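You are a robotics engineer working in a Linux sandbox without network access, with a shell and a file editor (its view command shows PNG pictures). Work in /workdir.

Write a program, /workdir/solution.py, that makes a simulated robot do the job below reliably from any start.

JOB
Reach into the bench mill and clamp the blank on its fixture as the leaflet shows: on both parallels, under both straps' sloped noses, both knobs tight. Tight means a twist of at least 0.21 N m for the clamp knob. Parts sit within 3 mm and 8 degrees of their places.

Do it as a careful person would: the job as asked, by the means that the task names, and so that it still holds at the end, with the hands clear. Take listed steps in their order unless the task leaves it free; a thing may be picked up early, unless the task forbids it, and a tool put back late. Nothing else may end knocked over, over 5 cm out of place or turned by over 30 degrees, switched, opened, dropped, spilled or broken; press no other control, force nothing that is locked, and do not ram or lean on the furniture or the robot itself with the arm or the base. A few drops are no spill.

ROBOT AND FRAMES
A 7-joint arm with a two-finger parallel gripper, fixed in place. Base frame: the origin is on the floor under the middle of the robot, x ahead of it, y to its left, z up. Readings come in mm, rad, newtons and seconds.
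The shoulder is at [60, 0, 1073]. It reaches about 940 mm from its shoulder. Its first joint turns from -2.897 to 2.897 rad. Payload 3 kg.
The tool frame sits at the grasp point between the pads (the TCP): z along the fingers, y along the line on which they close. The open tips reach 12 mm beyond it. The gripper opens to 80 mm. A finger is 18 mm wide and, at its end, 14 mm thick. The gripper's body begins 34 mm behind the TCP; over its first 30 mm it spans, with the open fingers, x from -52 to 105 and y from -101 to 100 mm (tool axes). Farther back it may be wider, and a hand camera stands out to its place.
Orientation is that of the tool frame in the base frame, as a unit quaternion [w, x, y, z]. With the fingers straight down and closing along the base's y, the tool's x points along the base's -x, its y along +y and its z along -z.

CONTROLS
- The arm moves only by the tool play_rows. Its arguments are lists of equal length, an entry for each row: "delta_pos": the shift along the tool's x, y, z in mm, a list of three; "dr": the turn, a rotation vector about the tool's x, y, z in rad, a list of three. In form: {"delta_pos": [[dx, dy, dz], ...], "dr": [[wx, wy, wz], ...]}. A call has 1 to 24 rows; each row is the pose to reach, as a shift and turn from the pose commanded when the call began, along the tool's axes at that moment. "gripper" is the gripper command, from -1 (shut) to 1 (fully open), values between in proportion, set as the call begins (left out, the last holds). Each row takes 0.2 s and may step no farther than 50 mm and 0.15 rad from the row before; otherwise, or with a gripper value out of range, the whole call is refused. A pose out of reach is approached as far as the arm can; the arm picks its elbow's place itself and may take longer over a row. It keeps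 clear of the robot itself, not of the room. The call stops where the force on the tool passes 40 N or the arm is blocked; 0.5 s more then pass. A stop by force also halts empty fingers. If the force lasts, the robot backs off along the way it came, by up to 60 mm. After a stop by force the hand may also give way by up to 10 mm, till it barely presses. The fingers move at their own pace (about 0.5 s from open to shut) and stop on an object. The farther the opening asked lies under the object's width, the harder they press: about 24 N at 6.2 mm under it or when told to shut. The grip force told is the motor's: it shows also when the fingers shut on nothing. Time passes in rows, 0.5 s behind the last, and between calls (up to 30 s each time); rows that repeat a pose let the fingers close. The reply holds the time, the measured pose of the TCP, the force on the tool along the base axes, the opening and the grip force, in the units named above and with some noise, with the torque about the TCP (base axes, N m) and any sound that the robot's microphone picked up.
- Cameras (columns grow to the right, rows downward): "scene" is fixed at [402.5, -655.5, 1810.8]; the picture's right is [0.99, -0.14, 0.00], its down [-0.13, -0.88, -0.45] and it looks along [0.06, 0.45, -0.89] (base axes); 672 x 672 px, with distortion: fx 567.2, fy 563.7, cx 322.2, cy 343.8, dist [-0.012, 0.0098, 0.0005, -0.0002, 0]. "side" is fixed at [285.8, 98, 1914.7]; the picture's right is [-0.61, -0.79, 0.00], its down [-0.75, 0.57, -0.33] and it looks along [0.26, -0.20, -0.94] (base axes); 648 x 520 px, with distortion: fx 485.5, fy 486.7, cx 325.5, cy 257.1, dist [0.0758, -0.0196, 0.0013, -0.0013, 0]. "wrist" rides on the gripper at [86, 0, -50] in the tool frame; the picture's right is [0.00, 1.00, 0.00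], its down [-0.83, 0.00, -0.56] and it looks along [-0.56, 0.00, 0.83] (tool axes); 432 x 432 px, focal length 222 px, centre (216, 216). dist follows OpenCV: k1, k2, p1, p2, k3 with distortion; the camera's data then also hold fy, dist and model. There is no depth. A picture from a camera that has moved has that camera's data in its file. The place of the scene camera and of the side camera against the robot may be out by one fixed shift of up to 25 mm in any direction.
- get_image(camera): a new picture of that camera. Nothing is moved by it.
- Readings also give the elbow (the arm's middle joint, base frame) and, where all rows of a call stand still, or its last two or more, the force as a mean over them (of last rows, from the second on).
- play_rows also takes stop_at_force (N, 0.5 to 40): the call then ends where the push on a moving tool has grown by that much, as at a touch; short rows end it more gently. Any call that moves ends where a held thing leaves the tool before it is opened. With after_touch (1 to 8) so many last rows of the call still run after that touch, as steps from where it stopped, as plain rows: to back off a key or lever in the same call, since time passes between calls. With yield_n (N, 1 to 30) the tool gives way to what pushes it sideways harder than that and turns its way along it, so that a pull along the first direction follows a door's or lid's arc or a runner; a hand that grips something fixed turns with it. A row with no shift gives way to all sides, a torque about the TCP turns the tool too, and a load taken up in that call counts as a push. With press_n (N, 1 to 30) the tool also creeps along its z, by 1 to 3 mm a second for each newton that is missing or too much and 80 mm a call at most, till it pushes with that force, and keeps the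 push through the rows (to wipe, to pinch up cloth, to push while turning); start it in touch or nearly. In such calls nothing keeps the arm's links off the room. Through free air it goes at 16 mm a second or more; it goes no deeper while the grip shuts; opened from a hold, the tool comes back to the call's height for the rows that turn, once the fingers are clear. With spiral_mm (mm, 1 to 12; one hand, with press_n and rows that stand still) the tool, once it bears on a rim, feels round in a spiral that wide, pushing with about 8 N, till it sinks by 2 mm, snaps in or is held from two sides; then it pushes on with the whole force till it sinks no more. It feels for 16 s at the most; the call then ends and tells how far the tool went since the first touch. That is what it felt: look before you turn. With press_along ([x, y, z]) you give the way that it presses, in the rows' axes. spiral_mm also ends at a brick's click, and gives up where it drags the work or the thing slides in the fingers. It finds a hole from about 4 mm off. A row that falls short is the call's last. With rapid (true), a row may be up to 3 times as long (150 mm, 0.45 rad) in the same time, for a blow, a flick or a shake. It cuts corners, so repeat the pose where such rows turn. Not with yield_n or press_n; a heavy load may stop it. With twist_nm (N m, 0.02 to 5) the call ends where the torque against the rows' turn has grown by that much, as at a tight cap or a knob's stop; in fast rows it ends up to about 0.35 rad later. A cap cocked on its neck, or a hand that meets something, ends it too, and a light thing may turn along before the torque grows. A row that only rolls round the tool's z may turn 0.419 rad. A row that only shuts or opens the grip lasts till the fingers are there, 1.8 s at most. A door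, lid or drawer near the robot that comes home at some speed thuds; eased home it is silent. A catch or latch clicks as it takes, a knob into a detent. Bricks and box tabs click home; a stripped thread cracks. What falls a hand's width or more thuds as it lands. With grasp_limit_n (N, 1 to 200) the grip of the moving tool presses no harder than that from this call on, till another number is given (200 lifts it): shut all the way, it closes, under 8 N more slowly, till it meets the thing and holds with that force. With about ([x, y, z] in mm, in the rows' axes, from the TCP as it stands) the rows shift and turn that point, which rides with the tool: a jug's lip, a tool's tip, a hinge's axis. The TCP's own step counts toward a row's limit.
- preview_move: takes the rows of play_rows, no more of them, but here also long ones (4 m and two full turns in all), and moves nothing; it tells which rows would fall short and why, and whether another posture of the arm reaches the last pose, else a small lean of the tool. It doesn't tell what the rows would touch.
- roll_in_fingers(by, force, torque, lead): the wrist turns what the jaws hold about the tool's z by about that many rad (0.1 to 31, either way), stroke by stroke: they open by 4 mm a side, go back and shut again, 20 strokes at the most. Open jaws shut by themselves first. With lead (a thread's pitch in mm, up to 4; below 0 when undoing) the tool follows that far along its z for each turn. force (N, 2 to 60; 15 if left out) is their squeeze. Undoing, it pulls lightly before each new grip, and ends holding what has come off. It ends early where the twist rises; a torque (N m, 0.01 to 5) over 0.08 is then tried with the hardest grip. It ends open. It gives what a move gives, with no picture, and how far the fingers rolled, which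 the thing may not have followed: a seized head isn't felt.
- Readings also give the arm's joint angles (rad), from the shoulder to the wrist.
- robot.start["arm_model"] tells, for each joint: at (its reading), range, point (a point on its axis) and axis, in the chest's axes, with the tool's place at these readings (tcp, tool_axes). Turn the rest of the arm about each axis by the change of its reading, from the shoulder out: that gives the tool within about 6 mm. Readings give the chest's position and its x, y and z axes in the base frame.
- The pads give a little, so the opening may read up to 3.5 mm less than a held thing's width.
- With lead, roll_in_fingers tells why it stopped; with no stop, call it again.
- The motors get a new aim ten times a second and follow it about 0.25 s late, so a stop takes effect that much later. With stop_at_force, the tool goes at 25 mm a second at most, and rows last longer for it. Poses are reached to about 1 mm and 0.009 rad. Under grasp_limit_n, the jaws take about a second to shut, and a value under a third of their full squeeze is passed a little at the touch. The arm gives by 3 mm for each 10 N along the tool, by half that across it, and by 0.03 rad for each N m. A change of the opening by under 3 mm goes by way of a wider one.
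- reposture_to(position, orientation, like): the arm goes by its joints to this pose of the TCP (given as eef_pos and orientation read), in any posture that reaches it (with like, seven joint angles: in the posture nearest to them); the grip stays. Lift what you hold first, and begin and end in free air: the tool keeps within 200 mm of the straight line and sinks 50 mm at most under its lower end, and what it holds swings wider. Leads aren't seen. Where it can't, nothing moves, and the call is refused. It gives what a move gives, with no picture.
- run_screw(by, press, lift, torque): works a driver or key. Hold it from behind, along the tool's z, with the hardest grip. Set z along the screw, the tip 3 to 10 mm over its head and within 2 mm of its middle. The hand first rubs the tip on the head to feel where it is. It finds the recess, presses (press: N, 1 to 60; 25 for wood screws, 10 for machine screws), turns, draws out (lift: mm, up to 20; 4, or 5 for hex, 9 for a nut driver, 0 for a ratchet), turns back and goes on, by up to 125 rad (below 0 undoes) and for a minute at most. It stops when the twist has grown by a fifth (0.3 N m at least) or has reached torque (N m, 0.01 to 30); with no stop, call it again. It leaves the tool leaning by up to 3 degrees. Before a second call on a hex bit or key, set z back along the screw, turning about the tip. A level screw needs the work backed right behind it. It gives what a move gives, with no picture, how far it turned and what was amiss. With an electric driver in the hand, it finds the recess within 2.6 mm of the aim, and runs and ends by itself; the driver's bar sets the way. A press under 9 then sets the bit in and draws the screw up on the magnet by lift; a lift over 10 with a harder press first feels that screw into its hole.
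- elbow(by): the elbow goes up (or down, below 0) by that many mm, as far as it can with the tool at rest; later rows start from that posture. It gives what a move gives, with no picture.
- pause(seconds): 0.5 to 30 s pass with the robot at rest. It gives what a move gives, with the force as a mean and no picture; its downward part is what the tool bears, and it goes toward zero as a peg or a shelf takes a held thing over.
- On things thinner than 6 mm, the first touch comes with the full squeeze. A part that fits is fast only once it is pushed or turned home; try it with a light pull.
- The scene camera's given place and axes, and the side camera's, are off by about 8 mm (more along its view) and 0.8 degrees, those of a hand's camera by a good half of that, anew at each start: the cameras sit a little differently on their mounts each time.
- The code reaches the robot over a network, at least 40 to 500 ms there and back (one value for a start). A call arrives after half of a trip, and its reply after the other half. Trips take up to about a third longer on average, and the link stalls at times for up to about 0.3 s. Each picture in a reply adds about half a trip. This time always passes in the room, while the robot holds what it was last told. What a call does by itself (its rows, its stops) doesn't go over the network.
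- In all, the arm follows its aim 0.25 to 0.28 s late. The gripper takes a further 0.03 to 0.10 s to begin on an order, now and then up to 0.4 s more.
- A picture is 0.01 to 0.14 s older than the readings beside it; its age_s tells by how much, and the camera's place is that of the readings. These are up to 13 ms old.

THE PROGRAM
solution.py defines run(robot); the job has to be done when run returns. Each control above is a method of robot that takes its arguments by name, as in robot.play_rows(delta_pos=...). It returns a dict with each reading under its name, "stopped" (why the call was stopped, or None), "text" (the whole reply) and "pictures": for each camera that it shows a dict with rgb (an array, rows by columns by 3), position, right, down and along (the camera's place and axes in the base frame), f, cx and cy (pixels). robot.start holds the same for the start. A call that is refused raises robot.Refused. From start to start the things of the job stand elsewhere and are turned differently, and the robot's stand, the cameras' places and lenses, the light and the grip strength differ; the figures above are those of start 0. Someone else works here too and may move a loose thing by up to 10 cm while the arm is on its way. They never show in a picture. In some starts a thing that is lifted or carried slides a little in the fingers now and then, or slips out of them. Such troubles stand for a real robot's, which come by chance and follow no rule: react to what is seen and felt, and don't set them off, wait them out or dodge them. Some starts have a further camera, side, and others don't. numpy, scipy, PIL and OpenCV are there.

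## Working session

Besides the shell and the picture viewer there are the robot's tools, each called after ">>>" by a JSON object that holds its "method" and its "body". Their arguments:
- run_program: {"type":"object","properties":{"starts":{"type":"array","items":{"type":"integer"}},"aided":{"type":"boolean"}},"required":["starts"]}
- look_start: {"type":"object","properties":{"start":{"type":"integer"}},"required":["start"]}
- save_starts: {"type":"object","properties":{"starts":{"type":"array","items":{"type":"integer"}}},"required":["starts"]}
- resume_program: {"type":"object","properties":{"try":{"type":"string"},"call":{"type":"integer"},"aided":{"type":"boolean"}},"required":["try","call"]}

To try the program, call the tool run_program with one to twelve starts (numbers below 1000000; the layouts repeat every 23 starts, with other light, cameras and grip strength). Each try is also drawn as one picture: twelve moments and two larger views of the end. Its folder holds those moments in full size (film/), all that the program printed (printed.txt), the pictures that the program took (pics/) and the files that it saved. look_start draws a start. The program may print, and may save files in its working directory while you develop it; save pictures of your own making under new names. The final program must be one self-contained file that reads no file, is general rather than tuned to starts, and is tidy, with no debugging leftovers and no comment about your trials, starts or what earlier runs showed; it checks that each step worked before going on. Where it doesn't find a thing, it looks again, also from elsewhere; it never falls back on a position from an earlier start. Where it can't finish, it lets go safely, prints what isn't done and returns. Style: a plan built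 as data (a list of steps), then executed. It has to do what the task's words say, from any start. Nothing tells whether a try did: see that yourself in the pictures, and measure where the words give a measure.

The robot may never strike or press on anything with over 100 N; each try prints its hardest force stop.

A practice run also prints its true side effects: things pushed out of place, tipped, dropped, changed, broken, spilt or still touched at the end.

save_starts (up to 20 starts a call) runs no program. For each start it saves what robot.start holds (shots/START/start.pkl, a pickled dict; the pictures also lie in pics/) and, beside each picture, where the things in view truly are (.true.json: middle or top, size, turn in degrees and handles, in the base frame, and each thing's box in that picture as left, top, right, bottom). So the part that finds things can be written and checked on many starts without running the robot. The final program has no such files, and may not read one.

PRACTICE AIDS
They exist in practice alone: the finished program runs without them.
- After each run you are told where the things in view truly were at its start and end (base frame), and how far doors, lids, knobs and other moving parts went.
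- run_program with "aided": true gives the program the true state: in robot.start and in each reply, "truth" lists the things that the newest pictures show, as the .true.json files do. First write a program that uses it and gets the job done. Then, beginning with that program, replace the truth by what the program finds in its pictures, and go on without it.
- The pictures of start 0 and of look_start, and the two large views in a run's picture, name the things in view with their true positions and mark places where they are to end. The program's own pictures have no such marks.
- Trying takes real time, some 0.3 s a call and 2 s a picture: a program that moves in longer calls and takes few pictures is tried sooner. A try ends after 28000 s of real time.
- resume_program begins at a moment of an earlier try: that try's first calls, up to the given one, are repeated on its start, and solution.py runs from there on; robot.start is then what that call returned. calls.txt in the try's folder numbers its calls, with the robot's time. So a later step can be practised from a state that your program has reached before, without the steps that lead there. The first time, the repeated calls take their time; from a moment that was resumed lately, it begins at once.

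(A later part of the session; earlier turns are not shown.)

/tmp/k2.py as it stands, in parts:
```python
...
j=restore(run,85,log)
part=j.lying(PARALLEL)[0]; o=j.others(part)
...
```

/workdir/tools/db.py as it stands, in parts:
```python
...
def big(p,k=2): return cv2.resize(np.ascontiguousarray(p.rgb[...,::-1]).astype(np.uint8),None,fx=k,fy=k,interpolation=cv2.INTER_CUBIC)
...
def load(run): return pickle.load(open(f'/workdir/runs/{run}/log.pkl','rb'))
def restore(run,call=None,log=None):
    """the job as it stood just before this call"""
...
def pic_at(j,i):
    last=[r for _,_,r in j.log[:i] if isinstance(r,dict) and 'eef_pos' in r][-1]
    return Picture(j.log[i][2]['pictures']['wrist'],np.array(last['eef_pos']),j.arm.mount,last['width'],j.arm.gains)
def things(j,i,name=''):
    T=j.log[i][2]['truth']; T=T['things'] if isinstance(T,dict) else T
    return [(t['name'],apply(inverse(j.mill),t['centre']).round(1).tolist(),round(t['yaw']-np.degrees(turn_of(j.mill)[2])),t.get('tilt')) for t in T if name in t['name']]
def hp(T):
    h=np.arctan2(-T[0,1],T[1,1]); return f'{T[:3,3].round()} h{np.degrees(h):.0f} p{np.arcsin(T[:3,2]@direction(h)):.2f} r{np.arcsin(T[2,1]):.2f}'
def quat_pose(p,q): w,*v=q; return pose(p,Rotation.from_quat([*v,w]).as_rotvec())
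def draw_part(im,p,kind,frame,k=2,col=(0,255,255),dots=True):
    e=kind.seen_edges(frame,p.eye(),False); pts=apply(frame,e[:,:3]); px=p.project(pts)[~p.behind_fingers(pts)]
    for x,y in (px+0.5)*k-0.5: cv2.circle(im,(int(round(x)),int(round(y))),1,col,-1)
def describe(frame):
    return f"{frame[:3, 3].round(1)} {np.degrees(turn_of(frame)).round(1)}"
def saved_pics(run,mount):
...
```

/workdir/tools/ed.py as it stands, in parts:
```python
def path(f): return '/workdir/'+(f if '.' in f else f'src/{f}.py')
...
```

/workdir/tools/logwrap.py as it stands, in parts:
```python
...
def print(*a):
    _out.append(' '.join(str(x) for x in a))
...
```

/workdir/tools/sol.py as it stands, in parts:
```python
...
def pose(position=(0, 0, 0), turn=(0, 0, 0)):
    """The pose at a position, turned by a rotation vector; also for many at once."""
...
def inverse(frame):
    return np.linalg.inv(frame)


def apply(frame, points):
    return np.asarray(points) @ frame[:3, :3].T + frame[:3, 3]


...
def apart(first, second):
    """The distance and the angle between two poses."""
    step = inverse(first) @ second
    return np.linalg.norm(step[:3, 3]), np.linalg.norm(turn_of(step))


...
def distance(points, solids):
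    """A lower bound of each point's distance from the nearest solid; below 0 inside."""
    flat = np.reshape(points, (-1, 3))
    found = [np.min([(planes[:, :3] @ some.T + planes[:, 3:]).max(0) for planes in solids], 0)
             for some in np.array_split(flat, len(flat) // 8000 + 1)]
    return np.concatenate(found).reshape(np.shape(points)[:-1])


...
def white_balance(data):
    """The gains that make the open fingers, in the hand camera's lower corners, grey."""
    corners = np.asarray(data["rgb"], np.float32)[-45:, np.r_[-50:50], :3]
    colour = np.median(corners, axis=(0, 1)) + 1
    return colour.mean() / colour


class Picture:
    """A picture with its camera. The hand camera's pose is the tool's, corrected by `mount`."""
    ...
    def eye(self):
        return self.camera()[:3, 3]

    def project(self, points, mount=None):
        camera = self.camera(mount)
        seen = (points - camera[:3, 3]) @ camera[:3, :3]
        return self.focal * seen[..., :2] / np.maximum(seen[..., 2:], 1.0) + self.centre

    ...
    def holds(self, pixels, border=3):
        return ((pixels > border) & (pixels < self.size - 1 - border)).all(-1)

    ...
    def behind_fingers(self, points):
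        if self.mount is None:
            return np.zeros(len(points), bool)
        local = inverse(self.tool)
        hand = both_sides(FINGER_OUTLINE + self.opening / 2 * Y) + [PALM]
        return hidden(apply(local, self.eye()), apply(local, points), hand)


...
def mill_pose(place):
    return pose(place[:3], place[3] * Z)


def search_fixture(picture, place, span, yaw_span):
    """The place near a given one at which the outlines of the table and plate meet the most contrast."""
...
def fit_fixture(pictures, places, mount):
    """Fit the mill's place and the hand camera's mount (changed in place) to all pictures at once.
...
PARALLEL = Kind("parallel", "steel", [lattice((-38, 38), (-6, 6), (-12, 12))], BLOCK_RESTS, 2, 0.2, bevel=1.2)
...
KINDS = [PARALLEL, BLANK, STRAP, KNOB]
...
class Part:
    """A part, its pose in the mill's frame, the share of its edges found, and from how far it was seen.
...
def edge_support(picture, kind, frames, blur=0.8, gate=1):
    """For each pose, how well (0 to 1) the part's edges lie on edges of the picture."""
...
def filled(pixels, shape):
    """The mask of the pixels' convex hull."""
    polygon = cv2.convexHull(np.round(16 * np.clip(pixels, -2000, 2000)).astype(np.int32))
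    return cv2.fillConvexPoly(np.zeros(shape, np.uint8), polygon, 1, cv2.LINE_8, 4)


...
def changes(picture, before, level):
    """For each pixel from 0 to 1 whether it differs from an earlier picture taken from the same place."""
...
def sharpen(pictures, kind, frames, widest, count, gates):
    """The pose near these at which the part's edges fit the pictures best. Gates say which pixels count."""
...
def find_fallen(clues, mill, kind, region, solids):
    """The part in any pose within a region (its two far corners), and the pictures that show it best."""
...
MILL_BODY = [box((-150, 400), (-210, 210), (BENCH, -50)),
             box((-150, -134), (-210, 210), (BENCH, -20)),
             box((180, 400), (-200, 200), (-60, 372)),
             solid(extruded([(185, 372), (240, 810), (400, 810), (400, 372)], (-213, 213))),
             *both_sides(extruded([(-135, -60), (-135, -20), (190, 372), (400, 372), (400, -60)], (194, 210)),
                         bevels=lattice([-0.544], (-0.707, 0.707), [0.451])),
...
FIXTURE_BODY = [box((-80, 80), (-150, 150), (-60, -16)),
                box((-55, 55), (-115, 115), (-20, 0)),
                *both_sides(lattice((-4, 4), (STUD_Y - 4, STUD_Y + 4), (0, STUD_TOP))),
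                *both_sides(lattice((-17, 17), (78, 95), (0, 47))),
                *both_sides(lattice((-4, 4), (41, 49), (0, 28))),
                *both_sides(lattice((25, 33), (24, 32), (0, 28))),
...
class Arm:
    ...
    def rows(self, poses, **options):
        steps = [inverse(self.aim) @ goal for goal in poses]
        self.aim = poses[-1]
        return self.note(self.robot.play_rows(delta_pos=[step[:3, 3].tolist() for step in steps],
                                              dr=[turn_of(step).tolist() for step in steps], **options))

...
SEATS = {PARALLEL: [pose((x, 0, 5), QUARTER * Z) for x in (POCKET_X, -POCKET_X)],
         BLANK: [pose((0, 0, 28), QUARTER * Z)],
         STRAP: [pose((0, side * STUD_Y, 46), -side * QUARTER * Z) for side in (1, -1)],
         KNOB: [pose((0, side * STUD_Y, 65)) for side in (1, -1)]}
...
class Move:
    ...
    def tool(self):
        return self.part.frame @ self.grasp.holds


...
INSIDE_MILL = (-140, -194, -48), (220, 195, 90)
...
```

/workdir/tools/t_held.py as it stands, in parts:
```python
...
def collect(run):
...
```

```bash
cd /workdir && export OMP_NUM_THREADS=1 && cat > /tmp/t2.py <<'EOF'
from db import *
run='044_start181'; log=load(run); j=restore(run,None,log)
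print([(p.kind.name,describe(p.frame)) for p in j.loose])
for i in range(78,len(log)):
    n,kw,r=log[i]
    if 'eef_pos' in r: print(i,n,{a:b for a,b in kw.items() if a not in('delta_pos','dr','press_along','like','position','orientation')},len(kw.get('dr',[])),hp(inverse(j.mill)@quat_pose(r['eef_pos'],r['orientation'])),r['wrist_force'],r['ft_torque'],(r['stopped'] or '')[:60])
    else: print(i,n,things(j,i,'paral'))
ims=[big(pic_at(j,i),1) for i in range(80,len(log)) if log[i][0]=='get_image']
run='044_start179'; log=load(run); j=restore(run,None,log)
idx=[i for i in range(190,len(log)) if log[i][0]=='get_image']; print(idx); print(things(j,idx[3],'paral'))
for i in idx[:16]: print(i,hp(inverse(j.mill)@pic_at(j,i).tool))
ims=ims[:4]+[0*ims[0]]*(4-len(ims[:4]))+[big(pic_at(j,i),1) for i in (idx[0],idx[1],idx[8],idx[10],idx[12],idx[13],idx[14],idx[15])]
cv2.imwrite('/workdir/view/m.png',np.vstack([np.hstack(ims[k:k+4]) for k in (0,4,8)]))
EOF
cd tools && PYTHONPATH=$PYTHONPATH:. timeout 500 python3 /tmp/t2.py
```

```text
[('parallel', '[-185.6  164.   -94. ] [85. 35. 35.]'), ('blank', '[-153.2  411.1  -89. ] [  0.   -0.  159.3]'), ('strap', '[  -3.4 -315.   -93. ] [   0.    -0.  -131.3]'), ('strap', '[  81.3 -366.5  -93. ] [-0.  -0.  28.4]'), ('knob', '[  68.3 -462.7  -87.5] [-0.  -0.  -0.2]'), ('knob', '[ -95.5 -232.   -87.5] [ 0.  -0.  -3.1]')]
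78 play_rows {} 18 [-206.   77.    1.] h165 p-0.95 r-0.00 [0.8, 0.2, 0.3] [0.02, 0.02, -0.01] 
79 reposture_to {} 0 [-206.   77.    0.] h165 p-0.95 r-0.00 [0.3, 0.1, 0.1] [0.0, 0.0, 0.02] 
80 get_image [('short parallel', [16.7, 0.6, 5.0], 90, 0), ('short parallel', [-170.2, 67.9, -88.0], 69, 0)]
81 play_rows {} 3 [-189.   71.  -35.] h165 p-0.95 r-0.00 [0.4, -0.9, 0.3] [-0.03, 0.01, 0.05] 
82 play_rows {'stop_at_force': 4.0} 10 [-176.   68.  -55.] h165 p-0.95 r-0.00 [-0.5, 0.2, 0.9] [-0.04, 0.02, -0.02] 
83 play_rows {'stop_at_force': 2} 14 [-175.   68.  -62.] h165 p-0.95 r-0.00 [-0.1, 0.1, 0.4] [-0.03, 0.02, -0.01] stopped in row 7: the force on the tool changed by as much a
84 play_rows {'press_n': 8.0} 4 [-175.   69.  -62.] h165 p-0.95 r-0.00 [0.9, -1.6, 9.8] [-0.04, -0.01, -0.02] 
85 play_rows {'press_n': 8.0} 13 [-176.  126.  -62.] h165 p-0.96 r0.00 [-1.8, -3.8, 9.9] [-0.15, 0.02, -0.01] 
86 play_rows {'press_n': 8.0} 13 [-176.  185.  -71.] h165 p-0.95 r-0.00 [-1.4, -0.6, 2.3] [-0.04, -0.04, -0.01] 
87 play_rows {'press_n': 8.0} 12 [-175.  236.  -85.] h165 p-0.95 r-0.00 [-0.1, 0.2, 1.0] [0.0, 0.01, -0.03] stopped in row 12: the force on the tool passed its limit at
88 play_rows {} 2 [-175.  236.  -77.] h165 p-0.95 r-0.00 [0.3, 0.2, -0.2] [0.0, 0.03, 0.0] 
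89 play_rows {} 4 [-202.  243.  -22.] h165 p-0.95 r-0.00 [0.3, -0.7, 0.2] [-0.01, 0.01, -0.02] 
90 get_image [('short parallel', [16.7, 0.6, 5.0], 90, 0), ('short parallel', [-186.0, 163.0, -94.0], 45, 90)]
91 play_rows {'gripper': 1.0} 3 [-202.  243.  -22.] h165 p-0.95 r-0.00 [-0.3, 0.2, 0.4] [-0.01, 0.0, -0.03] 
92 play_rows {} 14 [-170.  131.  110.] h90 p-0.20 r-0.00 [0.7, 0.0, 1.0] [0.01, 0.01, 0.03] 
93 reposture_to {} 0 [-170.  130.  110.] h90 p-0.20 r-0.00 [0.5, 0.0, 0.0] [0.04, -0.01, 0.02] 
94 get_image [('short parallel', [16.7, 0.6, 5.0], 90, 0), ('short parallel', [-186.0, 163.0, -94.0], 45, 90)]
95 play_rows {'gripper': 1.0} 3 [-170.  130.  110.] h90 p-0.20 r-0.00 [0.2, -0.8, 0.7] [-0.02, 0.02, -0.04] 
96 play_rows {} 2 [-170.  130.  110.] h90 p-0.20 r-0.00 [0.4, 0.0, -0.1] [-0.02, -0.03, 0.0] 
97 get_image [('short parallel', [16.7, 0.6, 5.0], 90, 0), ('short parallel', [-186.0, 163.0, -94.0], 45, 90)]
98 play_rows {} 14 [-108.   -7.  271.] h-0 p0.00 r0.00 [-1.0, -0.2, -0.4] [-0.01, -0.04, -0.02] 
[193, 197, 199, 201, 203, 205, 208, 210, 212, 215, 218, 221, 225, 229, 231, 234, 237, 243, 248, 252, 255, 258, 262, 264, 267, 270, 274, 276, 279, 281, 284, 286, 288, 290, 292, 295, 297, 299, 302, 305, 308, 313, 317, 321, 325, 328, 330, 334, 337, 340, 343, 346, 348, 350, 352, 354, 357, 359, 361, 364, 366, 369, 373, 379]
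[('short parallel', [17.0, -0.8, 4.8], -89, 0), ('short parallel', [-110.8, 173.3, -26.2], 153, 79)]
193 [-105.  131.  158.] h-66 p0.00 r0.00
197 [-96.  -3. 269.] h-0 p-0.00 r-0.00
199 [-11.  -4. 147.] h-0 p-0.00 r-0.00
201 [ 23.  -3. 103.] h0 p-0.33 r0.00
203 [-23. -72. 134.] h29 p-0.16 r0.00
205 [-21.  71. 134.] h-28 p-0.15 r-0.00
208 [-41.  50. 120.] h90 p-0.10 r-0.00
210 [-0. 10. 88.] h90 p-0.20 r-0.00
212 [-122.  111.  151.] h17 p-0.00 r-0.00
215 [-120. -110.  150.] h-17 p0.00 r-0.00
218 [ 40.  59. 129.] h29 p0.29 r0.00
221 [ 40. -59. 130.] h-28 p0.30 r-0.00
225 [-126.  151.   39.] h-0 p0.30 r-0.00
229 [-104.  130.   39.] h90 p0.30 r0.00
231 [-170.  130.  110.] h90 p-0.20 r0.00
234 [-100.  260.  200.] h-0 p-0.00 r-0.00
```

View /workdir/view/m.png

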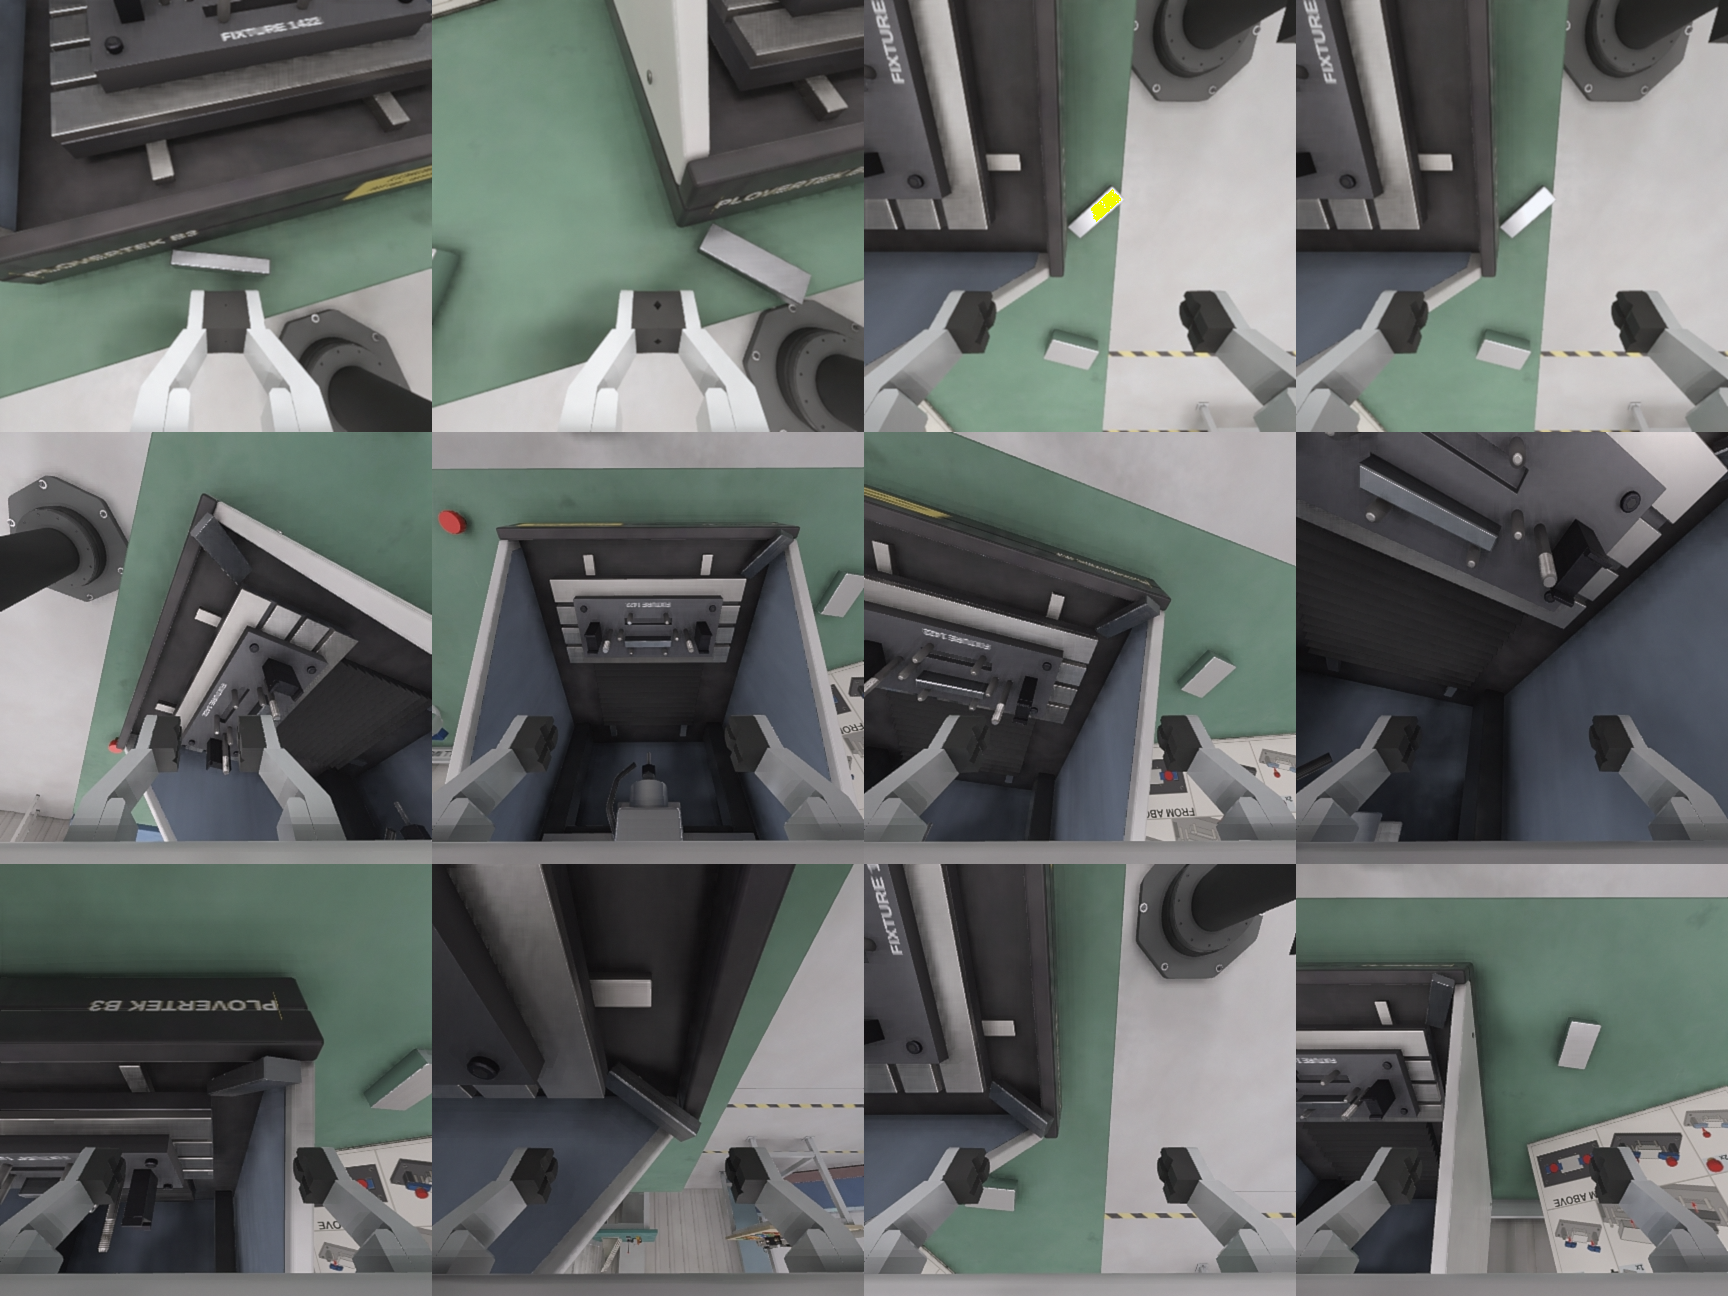

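```bash
cd /workdir && export OMP_NUM_THREADS=1 && cat > /tmp/t2.py <<'EOF'
from db import *
run='044_start179'; log=load(run); j=restore(run,None,log); M=j.mill
allidx=[i for i in range(len(log)) if log[i][0]=='get_image']
first=[pic_at(j,i) for i in allidx[:11]]
idx=[i for i in allidx if i>193]
sets=[]
for k in range(len(idx)-12):
    if all(apart(pic_at(j,idx[k+m]).tool,first[m].tool)[0]<15 for m in (0,1,10)):
        sets.append(([pic_at(j,i) for i in idx[k:k+11]],[pic_at(j,i) for i in idx[k+11:k+13]])); print(idx[k])
true=pose([-110.4,172.8,-27.6],np.radians([-0.7,-101.5,104.1]))
for far,near in sets:
    f=sharpen(near+[far[0],far[7]],PARALLEL,(M@true)[None],4,600,[1]*4); print(describe(inverse(M)@f),np.round([edge_support(p,PARALLEL,f[None])[0] for p in near+far],2))
true=inverse(M)@f
print(distance(apply(true,PARALLEL.corners),MILL_BODY).round(),apply(true,PARALLEL.corners).round())
pickle.dump(dict(M=M,first=first,sets=sets,true=true,seated=[Part(PARALLEL,SEATS[PARALLEL][0])]),open('/tmp/case179.pkl','wb'))
far,near=sets[0]; rows=[]
for p,b in zip(far,first):
    c=p.project(apply(M,true[None,:3,3]))[0]
    if not p.holds(c): continue
    e=changes(p,b,M[2,3]-20); k=3; x,y=(c*k).astype(int)
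    g=lambda im: np.pad(im,((150,150),(150,150),(0,0)))[y:y+300,x:x+300]
    E=cv2.resize(np.dstack([e]*3)*255,None,fx=k,fy=k).astype(np.uint8); draw_part(E,p,PARALLEL,M@true,k,(0,0,255))
    rows.append(np.vstack([g(big(b,k)),g(big(p,k)),g(E)]))
cv2.imwrite('/workdir/view/m.png',np.hstack(rows))
EOF
cd tools && PYTHONPATH=$PYTHONPATH:. timeout 500 python3 /tmp/t2.py
```

```text
197
284
346
[-110.5  172.7  -26.5] [  3.3 -98.9 104. ] [0.61 0.64 0.53 0.32 0.27 0.27 0.36 0.44 0.31 0.62 0.   0.03 0.  ]
[-110.2  172.6  -26.6] [  1.7 -99.1 104.4] [0.6  0.6  0.57 0.3  0.25 0.23 0.37 0.43 0.27 0.6  0.   0.09 0.  ]
[-110.5  172.7  -26.5] [  3.3 -99.1 104.1] [0.58 0.81 0.56 0.34 0.26 0.27 0.36 0.46 0.29 0.58 0.   0.05 0.  ]
[10. 14. -0.  3.  8. 17.  3.  6.] [[ -73.  168.  -40.]
 [ -82.  146.  -36.]
 [ -78.  169.  -50.]
 [ -87.  147.  -47.]
 [-134.  198.   -6.]
 [-143.  177.   -3.]
 [-139.  199.  -17.]
 [-148.  177.  -14.]]
```

View /workdir/view/m.png

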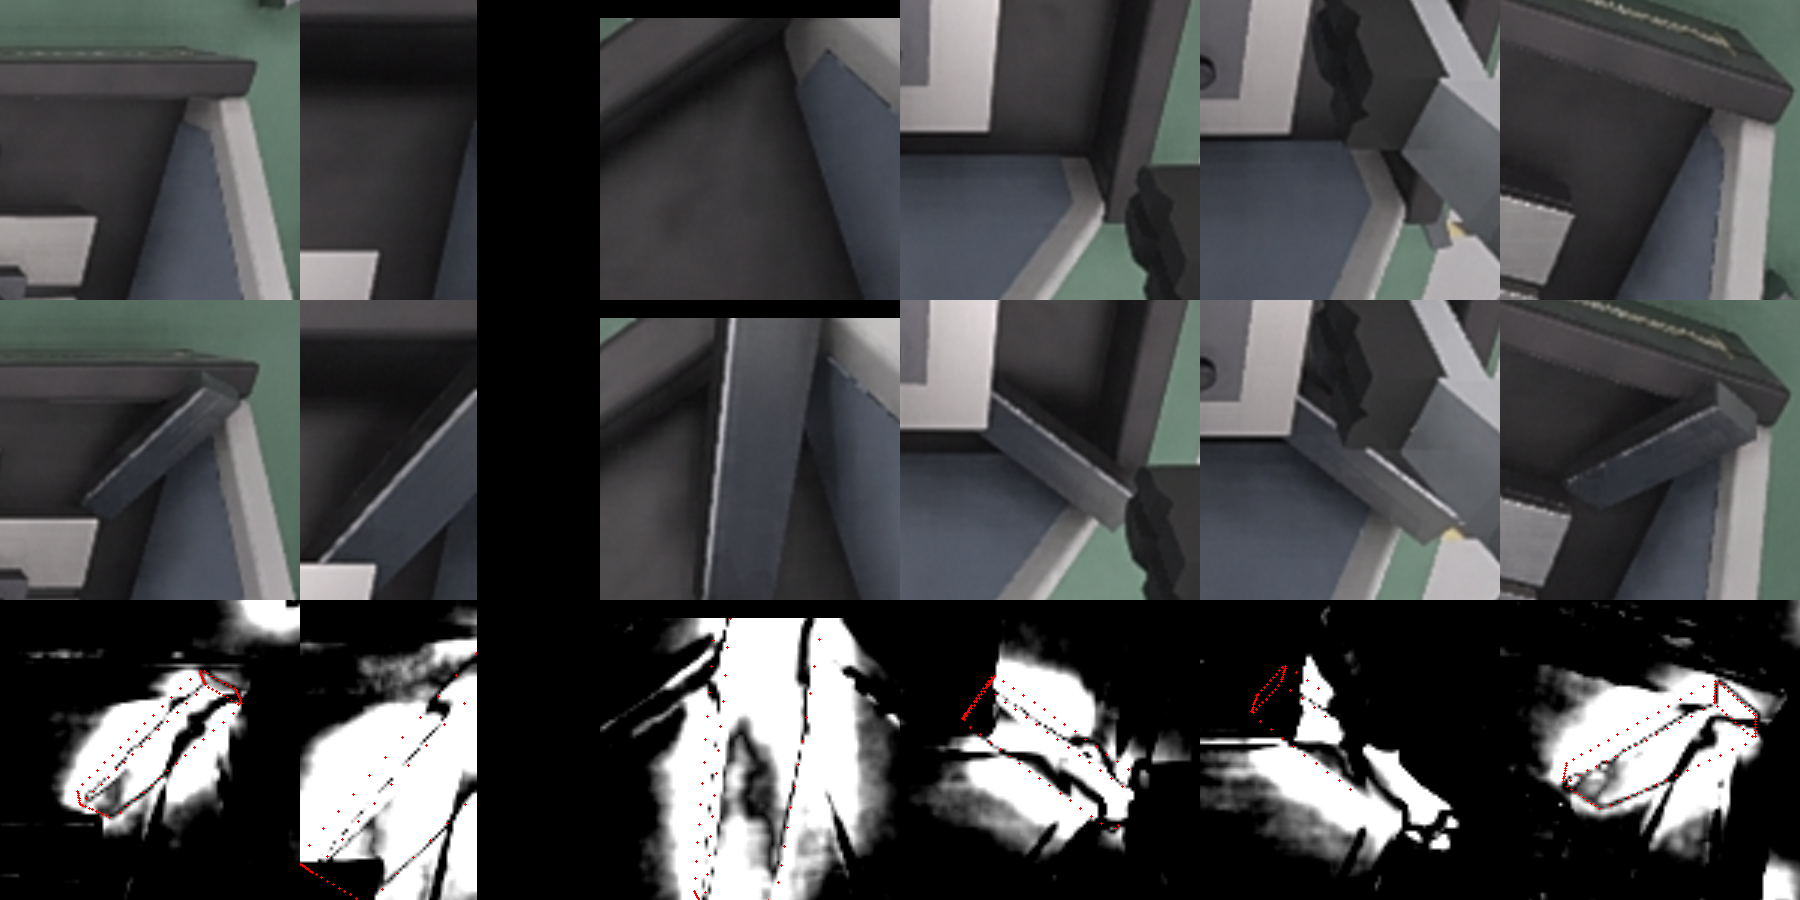

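```bash
cd /workdir && export OMP_NUM_THREADS=1 && grep -c 'rough \[' runs/0*/out.txt | grep -v ':0' | sed 's/runs.//; s/.out.txt//' | xargs; cat > /tmp/mk.py <<'EOF'
from db import *
import os,gc
os.makedirs('/tmp/fall',exist_ok=True)
for f in sorted(glob.glob('/workdir/runs/0*/out.txt')):
    if 'rough [' not in open(f).read(): continue
    run=f.split('/')[-2]
    if not os.path.exists(f'/workdir/runs/{run}/states.pkl'): continue
    log=load(run); st=pickle.load(open(f'/workdir/runs/{run}/states.pkl','rb')); L=open(f).read().split('\n')
    j=restore(run,None,log); M=j.mill
    idx=[i for i in range(len(log)) if log[i][0]=='get_image']
    def raw(i):
        last=[r for _,_,r in log[:i] if isinstance(r,dict) and 'eef_pos' in r][-1]
        return (log[i][2]['pictures']['wrist'],np.array(last['eef_pos']),j.arm.mount,last['width'],j.arm.gains)
    P=lambda i:raw(i)[1]
    for n,l in enumerate(L):
        if 'rough [' not in l: continue
        call=min(i for i in st if st[i]['line']>n); k=max(m for m in range(len(idx)) if idx[m]<call)
        if k+2>=len(idx) or 'seen' not in ' '.join(L[n+1:n+3]): continue
        far=[]; 
        for m in range(k,11,-1):
            b=[q for q in range(11) if np.linalg.norm(P(idx[q])-P(idx[m]))<16 and (not far or q<far[-1][1])]
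            if not b: break
            far.append((m,b[-1]))
        if len(far)<7: continue
        kind=[re.match(r'a (\w+) slipped|(?:seat|carry|drag) (\w+)',x) for x in L[:n]]; kind=[x for x in kind if x][-1]; kind=kind[1] or kind[2]
        T=[]
        if 'truth' in log[idx[k+1]][2]:
            for i in idx[k-10:k+3]: T+=things(j,i,kind)
        seated=st[call]['seated']; 
        T=sorted({tuple(t[1]) for t in T if abs(t[1][1])<205 and t[1][0]>-150 and not any(np.linalg.norm(s[1][:3,3]-t[1])<5 for s in seated)})
        print(run,n,kind,len(far),T[:1],l.strip(),'|',L[n+1].strip()[-5:])
        pickle.dump(dict(M=M,kind=kind,far=[(raw(idx[m]),raw(idx[b])) for m,b in far[::-1]],near=[raw(i) for i in idx[k+1:k+3]],T=T,others=st[call]['seated']+[p for p in st[call]['loose'] if np.linalg.norm(p[1][:2,3])>205 ]),open(f'/tmp/fall/{run}_{n}.pkl','wb'))
    del log,j; gc.collect()
EOF
cd tools && PYTHONPATH=$PYTHONPATH:. timeout 560 python3 /tmp/mk.py | tr -s ' '
```

```text
017_start54:6 020_start63:2 021_start76:2 021_start82:1 021_start85:1 027_start92:12 029_start102:1 029_start106:3 030_start109:4 031_start115:1 032_start123:5 032_start134:1 034_start169:1 034_start215:1 035_start143:5 035_start147:3 036_start152:1 038_start1006:4 044_start178:1 044_start179:3
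020_start63 24 blank 11 [] rough [ 1.1 1.6 -0.2] [ 2.5 -9.2 -90.7] | 0.46]
021_start76 13 parallel 11 [(-16.9, 1.0, 10.3)] rough [-16.9 1. 7.2] [ 4.2 -8.1 90.5] | 0.67]
021_start76 23 parallel 11 [(-16.9, 3.0, 10.3)] rough [-15.5 2.8 7. ] [ -0.1 -12.2 89.3] | 0.67]
021_start85 15 parallel 11 [(-117.9, 112.4, -39.7)] rough [-114.2 112.5 -42.2] [-9. -9.2 84.8] | 0.63]
027_start92 14 parallel 11 [(-19.1, 69.4, 27.3)] rough [-19. 70. 27.] [146.9 -75.1 32.5] | 0.59]
027_start92 20 parallel 11 [(-19.1, 69.4, 27.3)] rough [-18.5 70.2 27.3] [-29.4 9.6 124.2] | 0.56]
027_start92 26 parallel 11 [(-19.1, 69.4, 27.3)] rough [-19.1 69.3 27.8] [ 71.1 139.2 -15.5] | 0.6]
027_start92 32 parallel 11 [(-19.1, 69.4, 27.3)] rough [-19.3 69.6 27.1] [ 72. 139.6 -15.9] | 0.62]
027_start92 38 parallel 11 [(-19.1, 69.4, 27.3)] rough [-19.1 70.1 26.7] [146. -75.8 31.6] | 0.61]
027_start92 44 parallel 11 [(-19.1, 69.4, 27.3)] rough [-19.5 69.2 27.5] [147.2 -76.4 34.2] | 0.58]
027_start92 50 parallel 11 [(-19.1, 69.4, 27.3)] rough [-19.4 69.3 28. ] [146.4 -76.3 33.1] | 0.59]
027_start92 69 parallel 11 [(-19.1, 69.4, 27.3)] rough [-19.5 69.1 27.7] [147.8 -76.2 34. ] | 0.57]
027_start92 75 parallel 11 [(-19.1, 69.4, 27.3)] rough [-19.7 69. 27.9] [149. -75.7 34.4] | 0.58]
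027_start92 81 parallel 11 [(-19.1, 69.4, 27.3)] rough [-19.1 69.6 26.5] [ 71.3 140.4 -16.4] | 0.58]
027_start92 87 parallel 11 [(-19.1, 69.4, 27.3)] rough [-20.5 68. 30. ] [147.2 -76.4 36.1] | 0.54]
027_start92 95 parallel 11 [(-28.3, 57.3, 11.3)] rough [-28.1 57.3 12. ] [ 68.2 125.1 63.8] | 0.61]
029_start102 21 parallel 11 [(-17.3, -11.5, 9.4)] rough [-15.1 -11.8 5.6] [-126.8 122.3 -10.7] | 0.62]
029_start106 128 knob 10 [(39.8, -142.9, -2.4)] rough [ 38.5 -139.4 2.3] [137.3 -57.1 56.9] | 1.45]
029_start106 136 knob 10 [(39.8, -142.9, -2.4)] rough [ 50.3 -131.2 4.6] [ 72.6 123.1 -84.3] | 1.59]
029_start106 144 knob 10 [(32.8, -138.9, -1.4)] rough [ 30.9 -129.7 4.1] [ 40.6 -138.4 91. ] | 1.65]
030_start109 33 parallel 11 [] rough [17.6 -0.2 6.1] [-5.5 -4.6 89.8] | 0.73]
031_start115 27 parallel 11 [(-17.9, -2.8, 7.9)] rough [-17.6 -3. 8.3] [ -3.8 -5.9 -90.5] | 0.63]
032_start134 38 blank 11 [] rough [-107.6 246.4 -10.1] [ 79.4 90.4 -26. ] | 0.28
035_start147 8 parallel 11 [(3.4, 17.5, 13.3)] rough [ 6.4 17.5 9.7] [-89.8 145.8 -8.9] | 0.58
035_start147 14 parallel 11 [(4.1, 16.8, 13.3)] rough [ 6.1 17. 10. ] [ 7.1 -5.8 -116.9] | 0.59
035_start147 20 parallel 11 [(4.1, 16.8, 13.3)] rough [ 3.8 17.2 12.6] [-92.9 153.1 -1.5] | 0.56
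036_start152 16 parallel 11 [(-17.0, 11.9, 9.6)] rough [-16.8 12.2 7.1] [-121.6 -123.5 -8.7] | 0.69
038_start1006 24 parallel 11 [] rough [17.4 -0.2 5.1] [-124.7 125.4 -8.1] | 0.77
044_start178 12 parallel 11 [(-8.7, -1.4, 12.3)] rough [-6.8 -1.5 11.7] [-9.3 -5.5 78.4] | 0.66
044_start179 48 parallel 11 [(-110.8, 173.3, -26.2)] rough [-104.9 151.1 -28. ] [53.3 90.7 -4.2] | 0.39
044_start179 55 parallel 11 [(-110.8, 173.3, -26.2)] rough [-114.7 165.5 -36.5] [-54.3 -14. 121.2] | 0.36
044_start179 61 parallel 11 [(-110.8, 173.3, -26.2)] rough [-110. 154.2 -26.4] [128.1 -71.9 100.8] | 0.36
```

```bash
cd /workdir && export OMP_NUM_THREADS=1 && cat > /tmp/mk2.py <<'EOF'
from db import *
from PIL import Image
run='037_start1000'; mount=np.zeros(6); ps=saved_pics(run,mount)
pl=np.array([650.5,-297.1,840.5,np.radians(-45.1)]); pl,sh=fit_fixture(ps[1:8],[search_fixture(p,pl,14,.015) for p in ps[1:8]],mount); M=mill_pose(pl)
fs=sorted(glob.glob(f'/workdir/runs/{run}/pics/*_wrist.png'))
def raw(k):
    d=json.load(open(fs[k][:-3]+'json')); d['rgb']=np.array(Image.open(fs[k])); return d
g=white_balance(raw(0)); R=lambda k:(raw(k),ps[k].tool[:3,3],mount,80.0,g)
for s in (77,106,119):
    pickle.dump(dict(M=M,kind='parallel',far=[(R(s+m),R(1+m)) for m in range(11)],near=[R(s+11),R(s+12)],T=[(165.7,-84.5,-20.7)],others=[(0,SEATS[PARALLEL][0],0,0)]),open(f'/tmp/fall/{run}_{s}.pkl','wb'))
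EOF
cd tools && PYTHONPATH=$PYTHONPATH:. timeout 560 python3 /tmp/mk2.py; cd /tmp/fall && rm 027_start92_{20,26,32,38,44,50,69,75,81}.pkl 021_start76_23.pkl 035_start147_20.pkl; cat > /workdir/tools/fall.py <<'EOF'
from db import *
import time
def case(f):
    c=pickle.load(open(f,'rb')); M=c['M']; kind=[k for k in KINDS if k.name==c['kind']][0]
    far=[(Picture(*a),Picture(*b)) for a,b in c['far']]; near=[Picture(*a) for a in c['near']]
    clues=[(p,2*(changes(p,b,M[2,3]-20) if kind.colour=='steel' else p.likeness[kind.colour])-1) for p,b in far]
    for p,e in clues:
        for k,fr,*_ in c['others']:
            if KINDS[k].colour==kind.colour or kind.colour=='steel':
                o=filled(p.project(apply(M@fr,1.15*KINDS[k].corners)),e.shape); e[(cv2.dilate(o,np.ones((9,9)))>0)&(e>0)]=0
    return M,kind,clues,near,(np.array(c['T'][0]) if c['T'] else None)
SOL=MILL_BODY[:2] + MILL_BODY[4:6] + FIXTURE_BODY[:2]
HARD=sorted(glob.glob('/tmp/fall/037*')+glob.glob('/tmp/fall/044_start179*')); ALL=sorted(glob.glob('/tmp/fall/*'))
EOF
cat > /tmp/t5.py <<'EOF'
from fall import *
for f in HARD:
    M,kind,clues,near,T=case(f); part,pics=find_fallen(clues,M,kind,INSIDE_MILL,SOL)
    far=[p for p,_ in clues if p.holds(p.project(apply(M@part.frame,1.3*kind.corners))).all() and not p.behind_fingers(apply(M@part.frame,kind.corners)).any()]
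    far=sorted(far,key=lambda p:np.linalg.norm(p.eye()-apply(M,part.centre)))[:3]
    pp=near+far; out=[]
    for seed in (0,1):
        t=time.time(); random=np.random.default_rng(seed); N=20000
        frames=M@pose(part.centre+random.uniform(-25,25,(N,3)),Rotation.random(N,random).as_rotvec())
        fr=sharpen(pp,kind,frames,9,3000,[1]*len(pp)); s=[edge_support(p,kind,fr[None])[0] for p in pp]
        out.append(f'{np.linalg.norm((inverse(M)@fr)[:3,3]-T):.1f} {np.round(s,2)} {np.mean(s):.2f} {time.time()-t:.0f}s')
    print(f[10:-4],round(np.linalg.norm(part.centre-T),1),*out)
EOF
cd /workdir/tools && PYTHONPATH=$PYTHONPATH:. timeout 560 python3 /tmp/t5.py
```

```text
037_start1000_106 21.9 13.5 [0.61 0.61 0.43 0.44 0.48] 0.52 12s 12.6 [0.6  0.61 0.41 0.45 0.51] 0.52 12s
037_start1000_119 15.8 0.9 [0.49 0.88 0.53 0.41 0.47] 0.55 12s 0.9 [0.49 0.88 0.54 0.41 0.47] 0.56 11s
037_start1000_77 10.7 0.1 [0.44 0.86 0.46 0.42 0.41] 0.52 12s 0.4 [0.43 0.86 0.46 0.43 0.42] 0.52 12s
044_start179_48 23.1 1.0 [0.59 0.63 0.4  0.63 0.45] 0.54 13s 0.7 [0.6  0.63 0.39 0.65 0.45] 0.54 12s
044_start179_55 13.5 0.9 [0.62 0.6  0.6  0.43 0.56] 0.56 12s 1.0 [0.62 0.59 0.6  0.43 0.56] 0.56 11s
044_start179_61 19.1 0.8 [0.58 0.82 0.38 0.58 0.46] 0.56 12s 0.9 [0.58 0.81 0.39 0.59 0.45] 0.56 11s
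```

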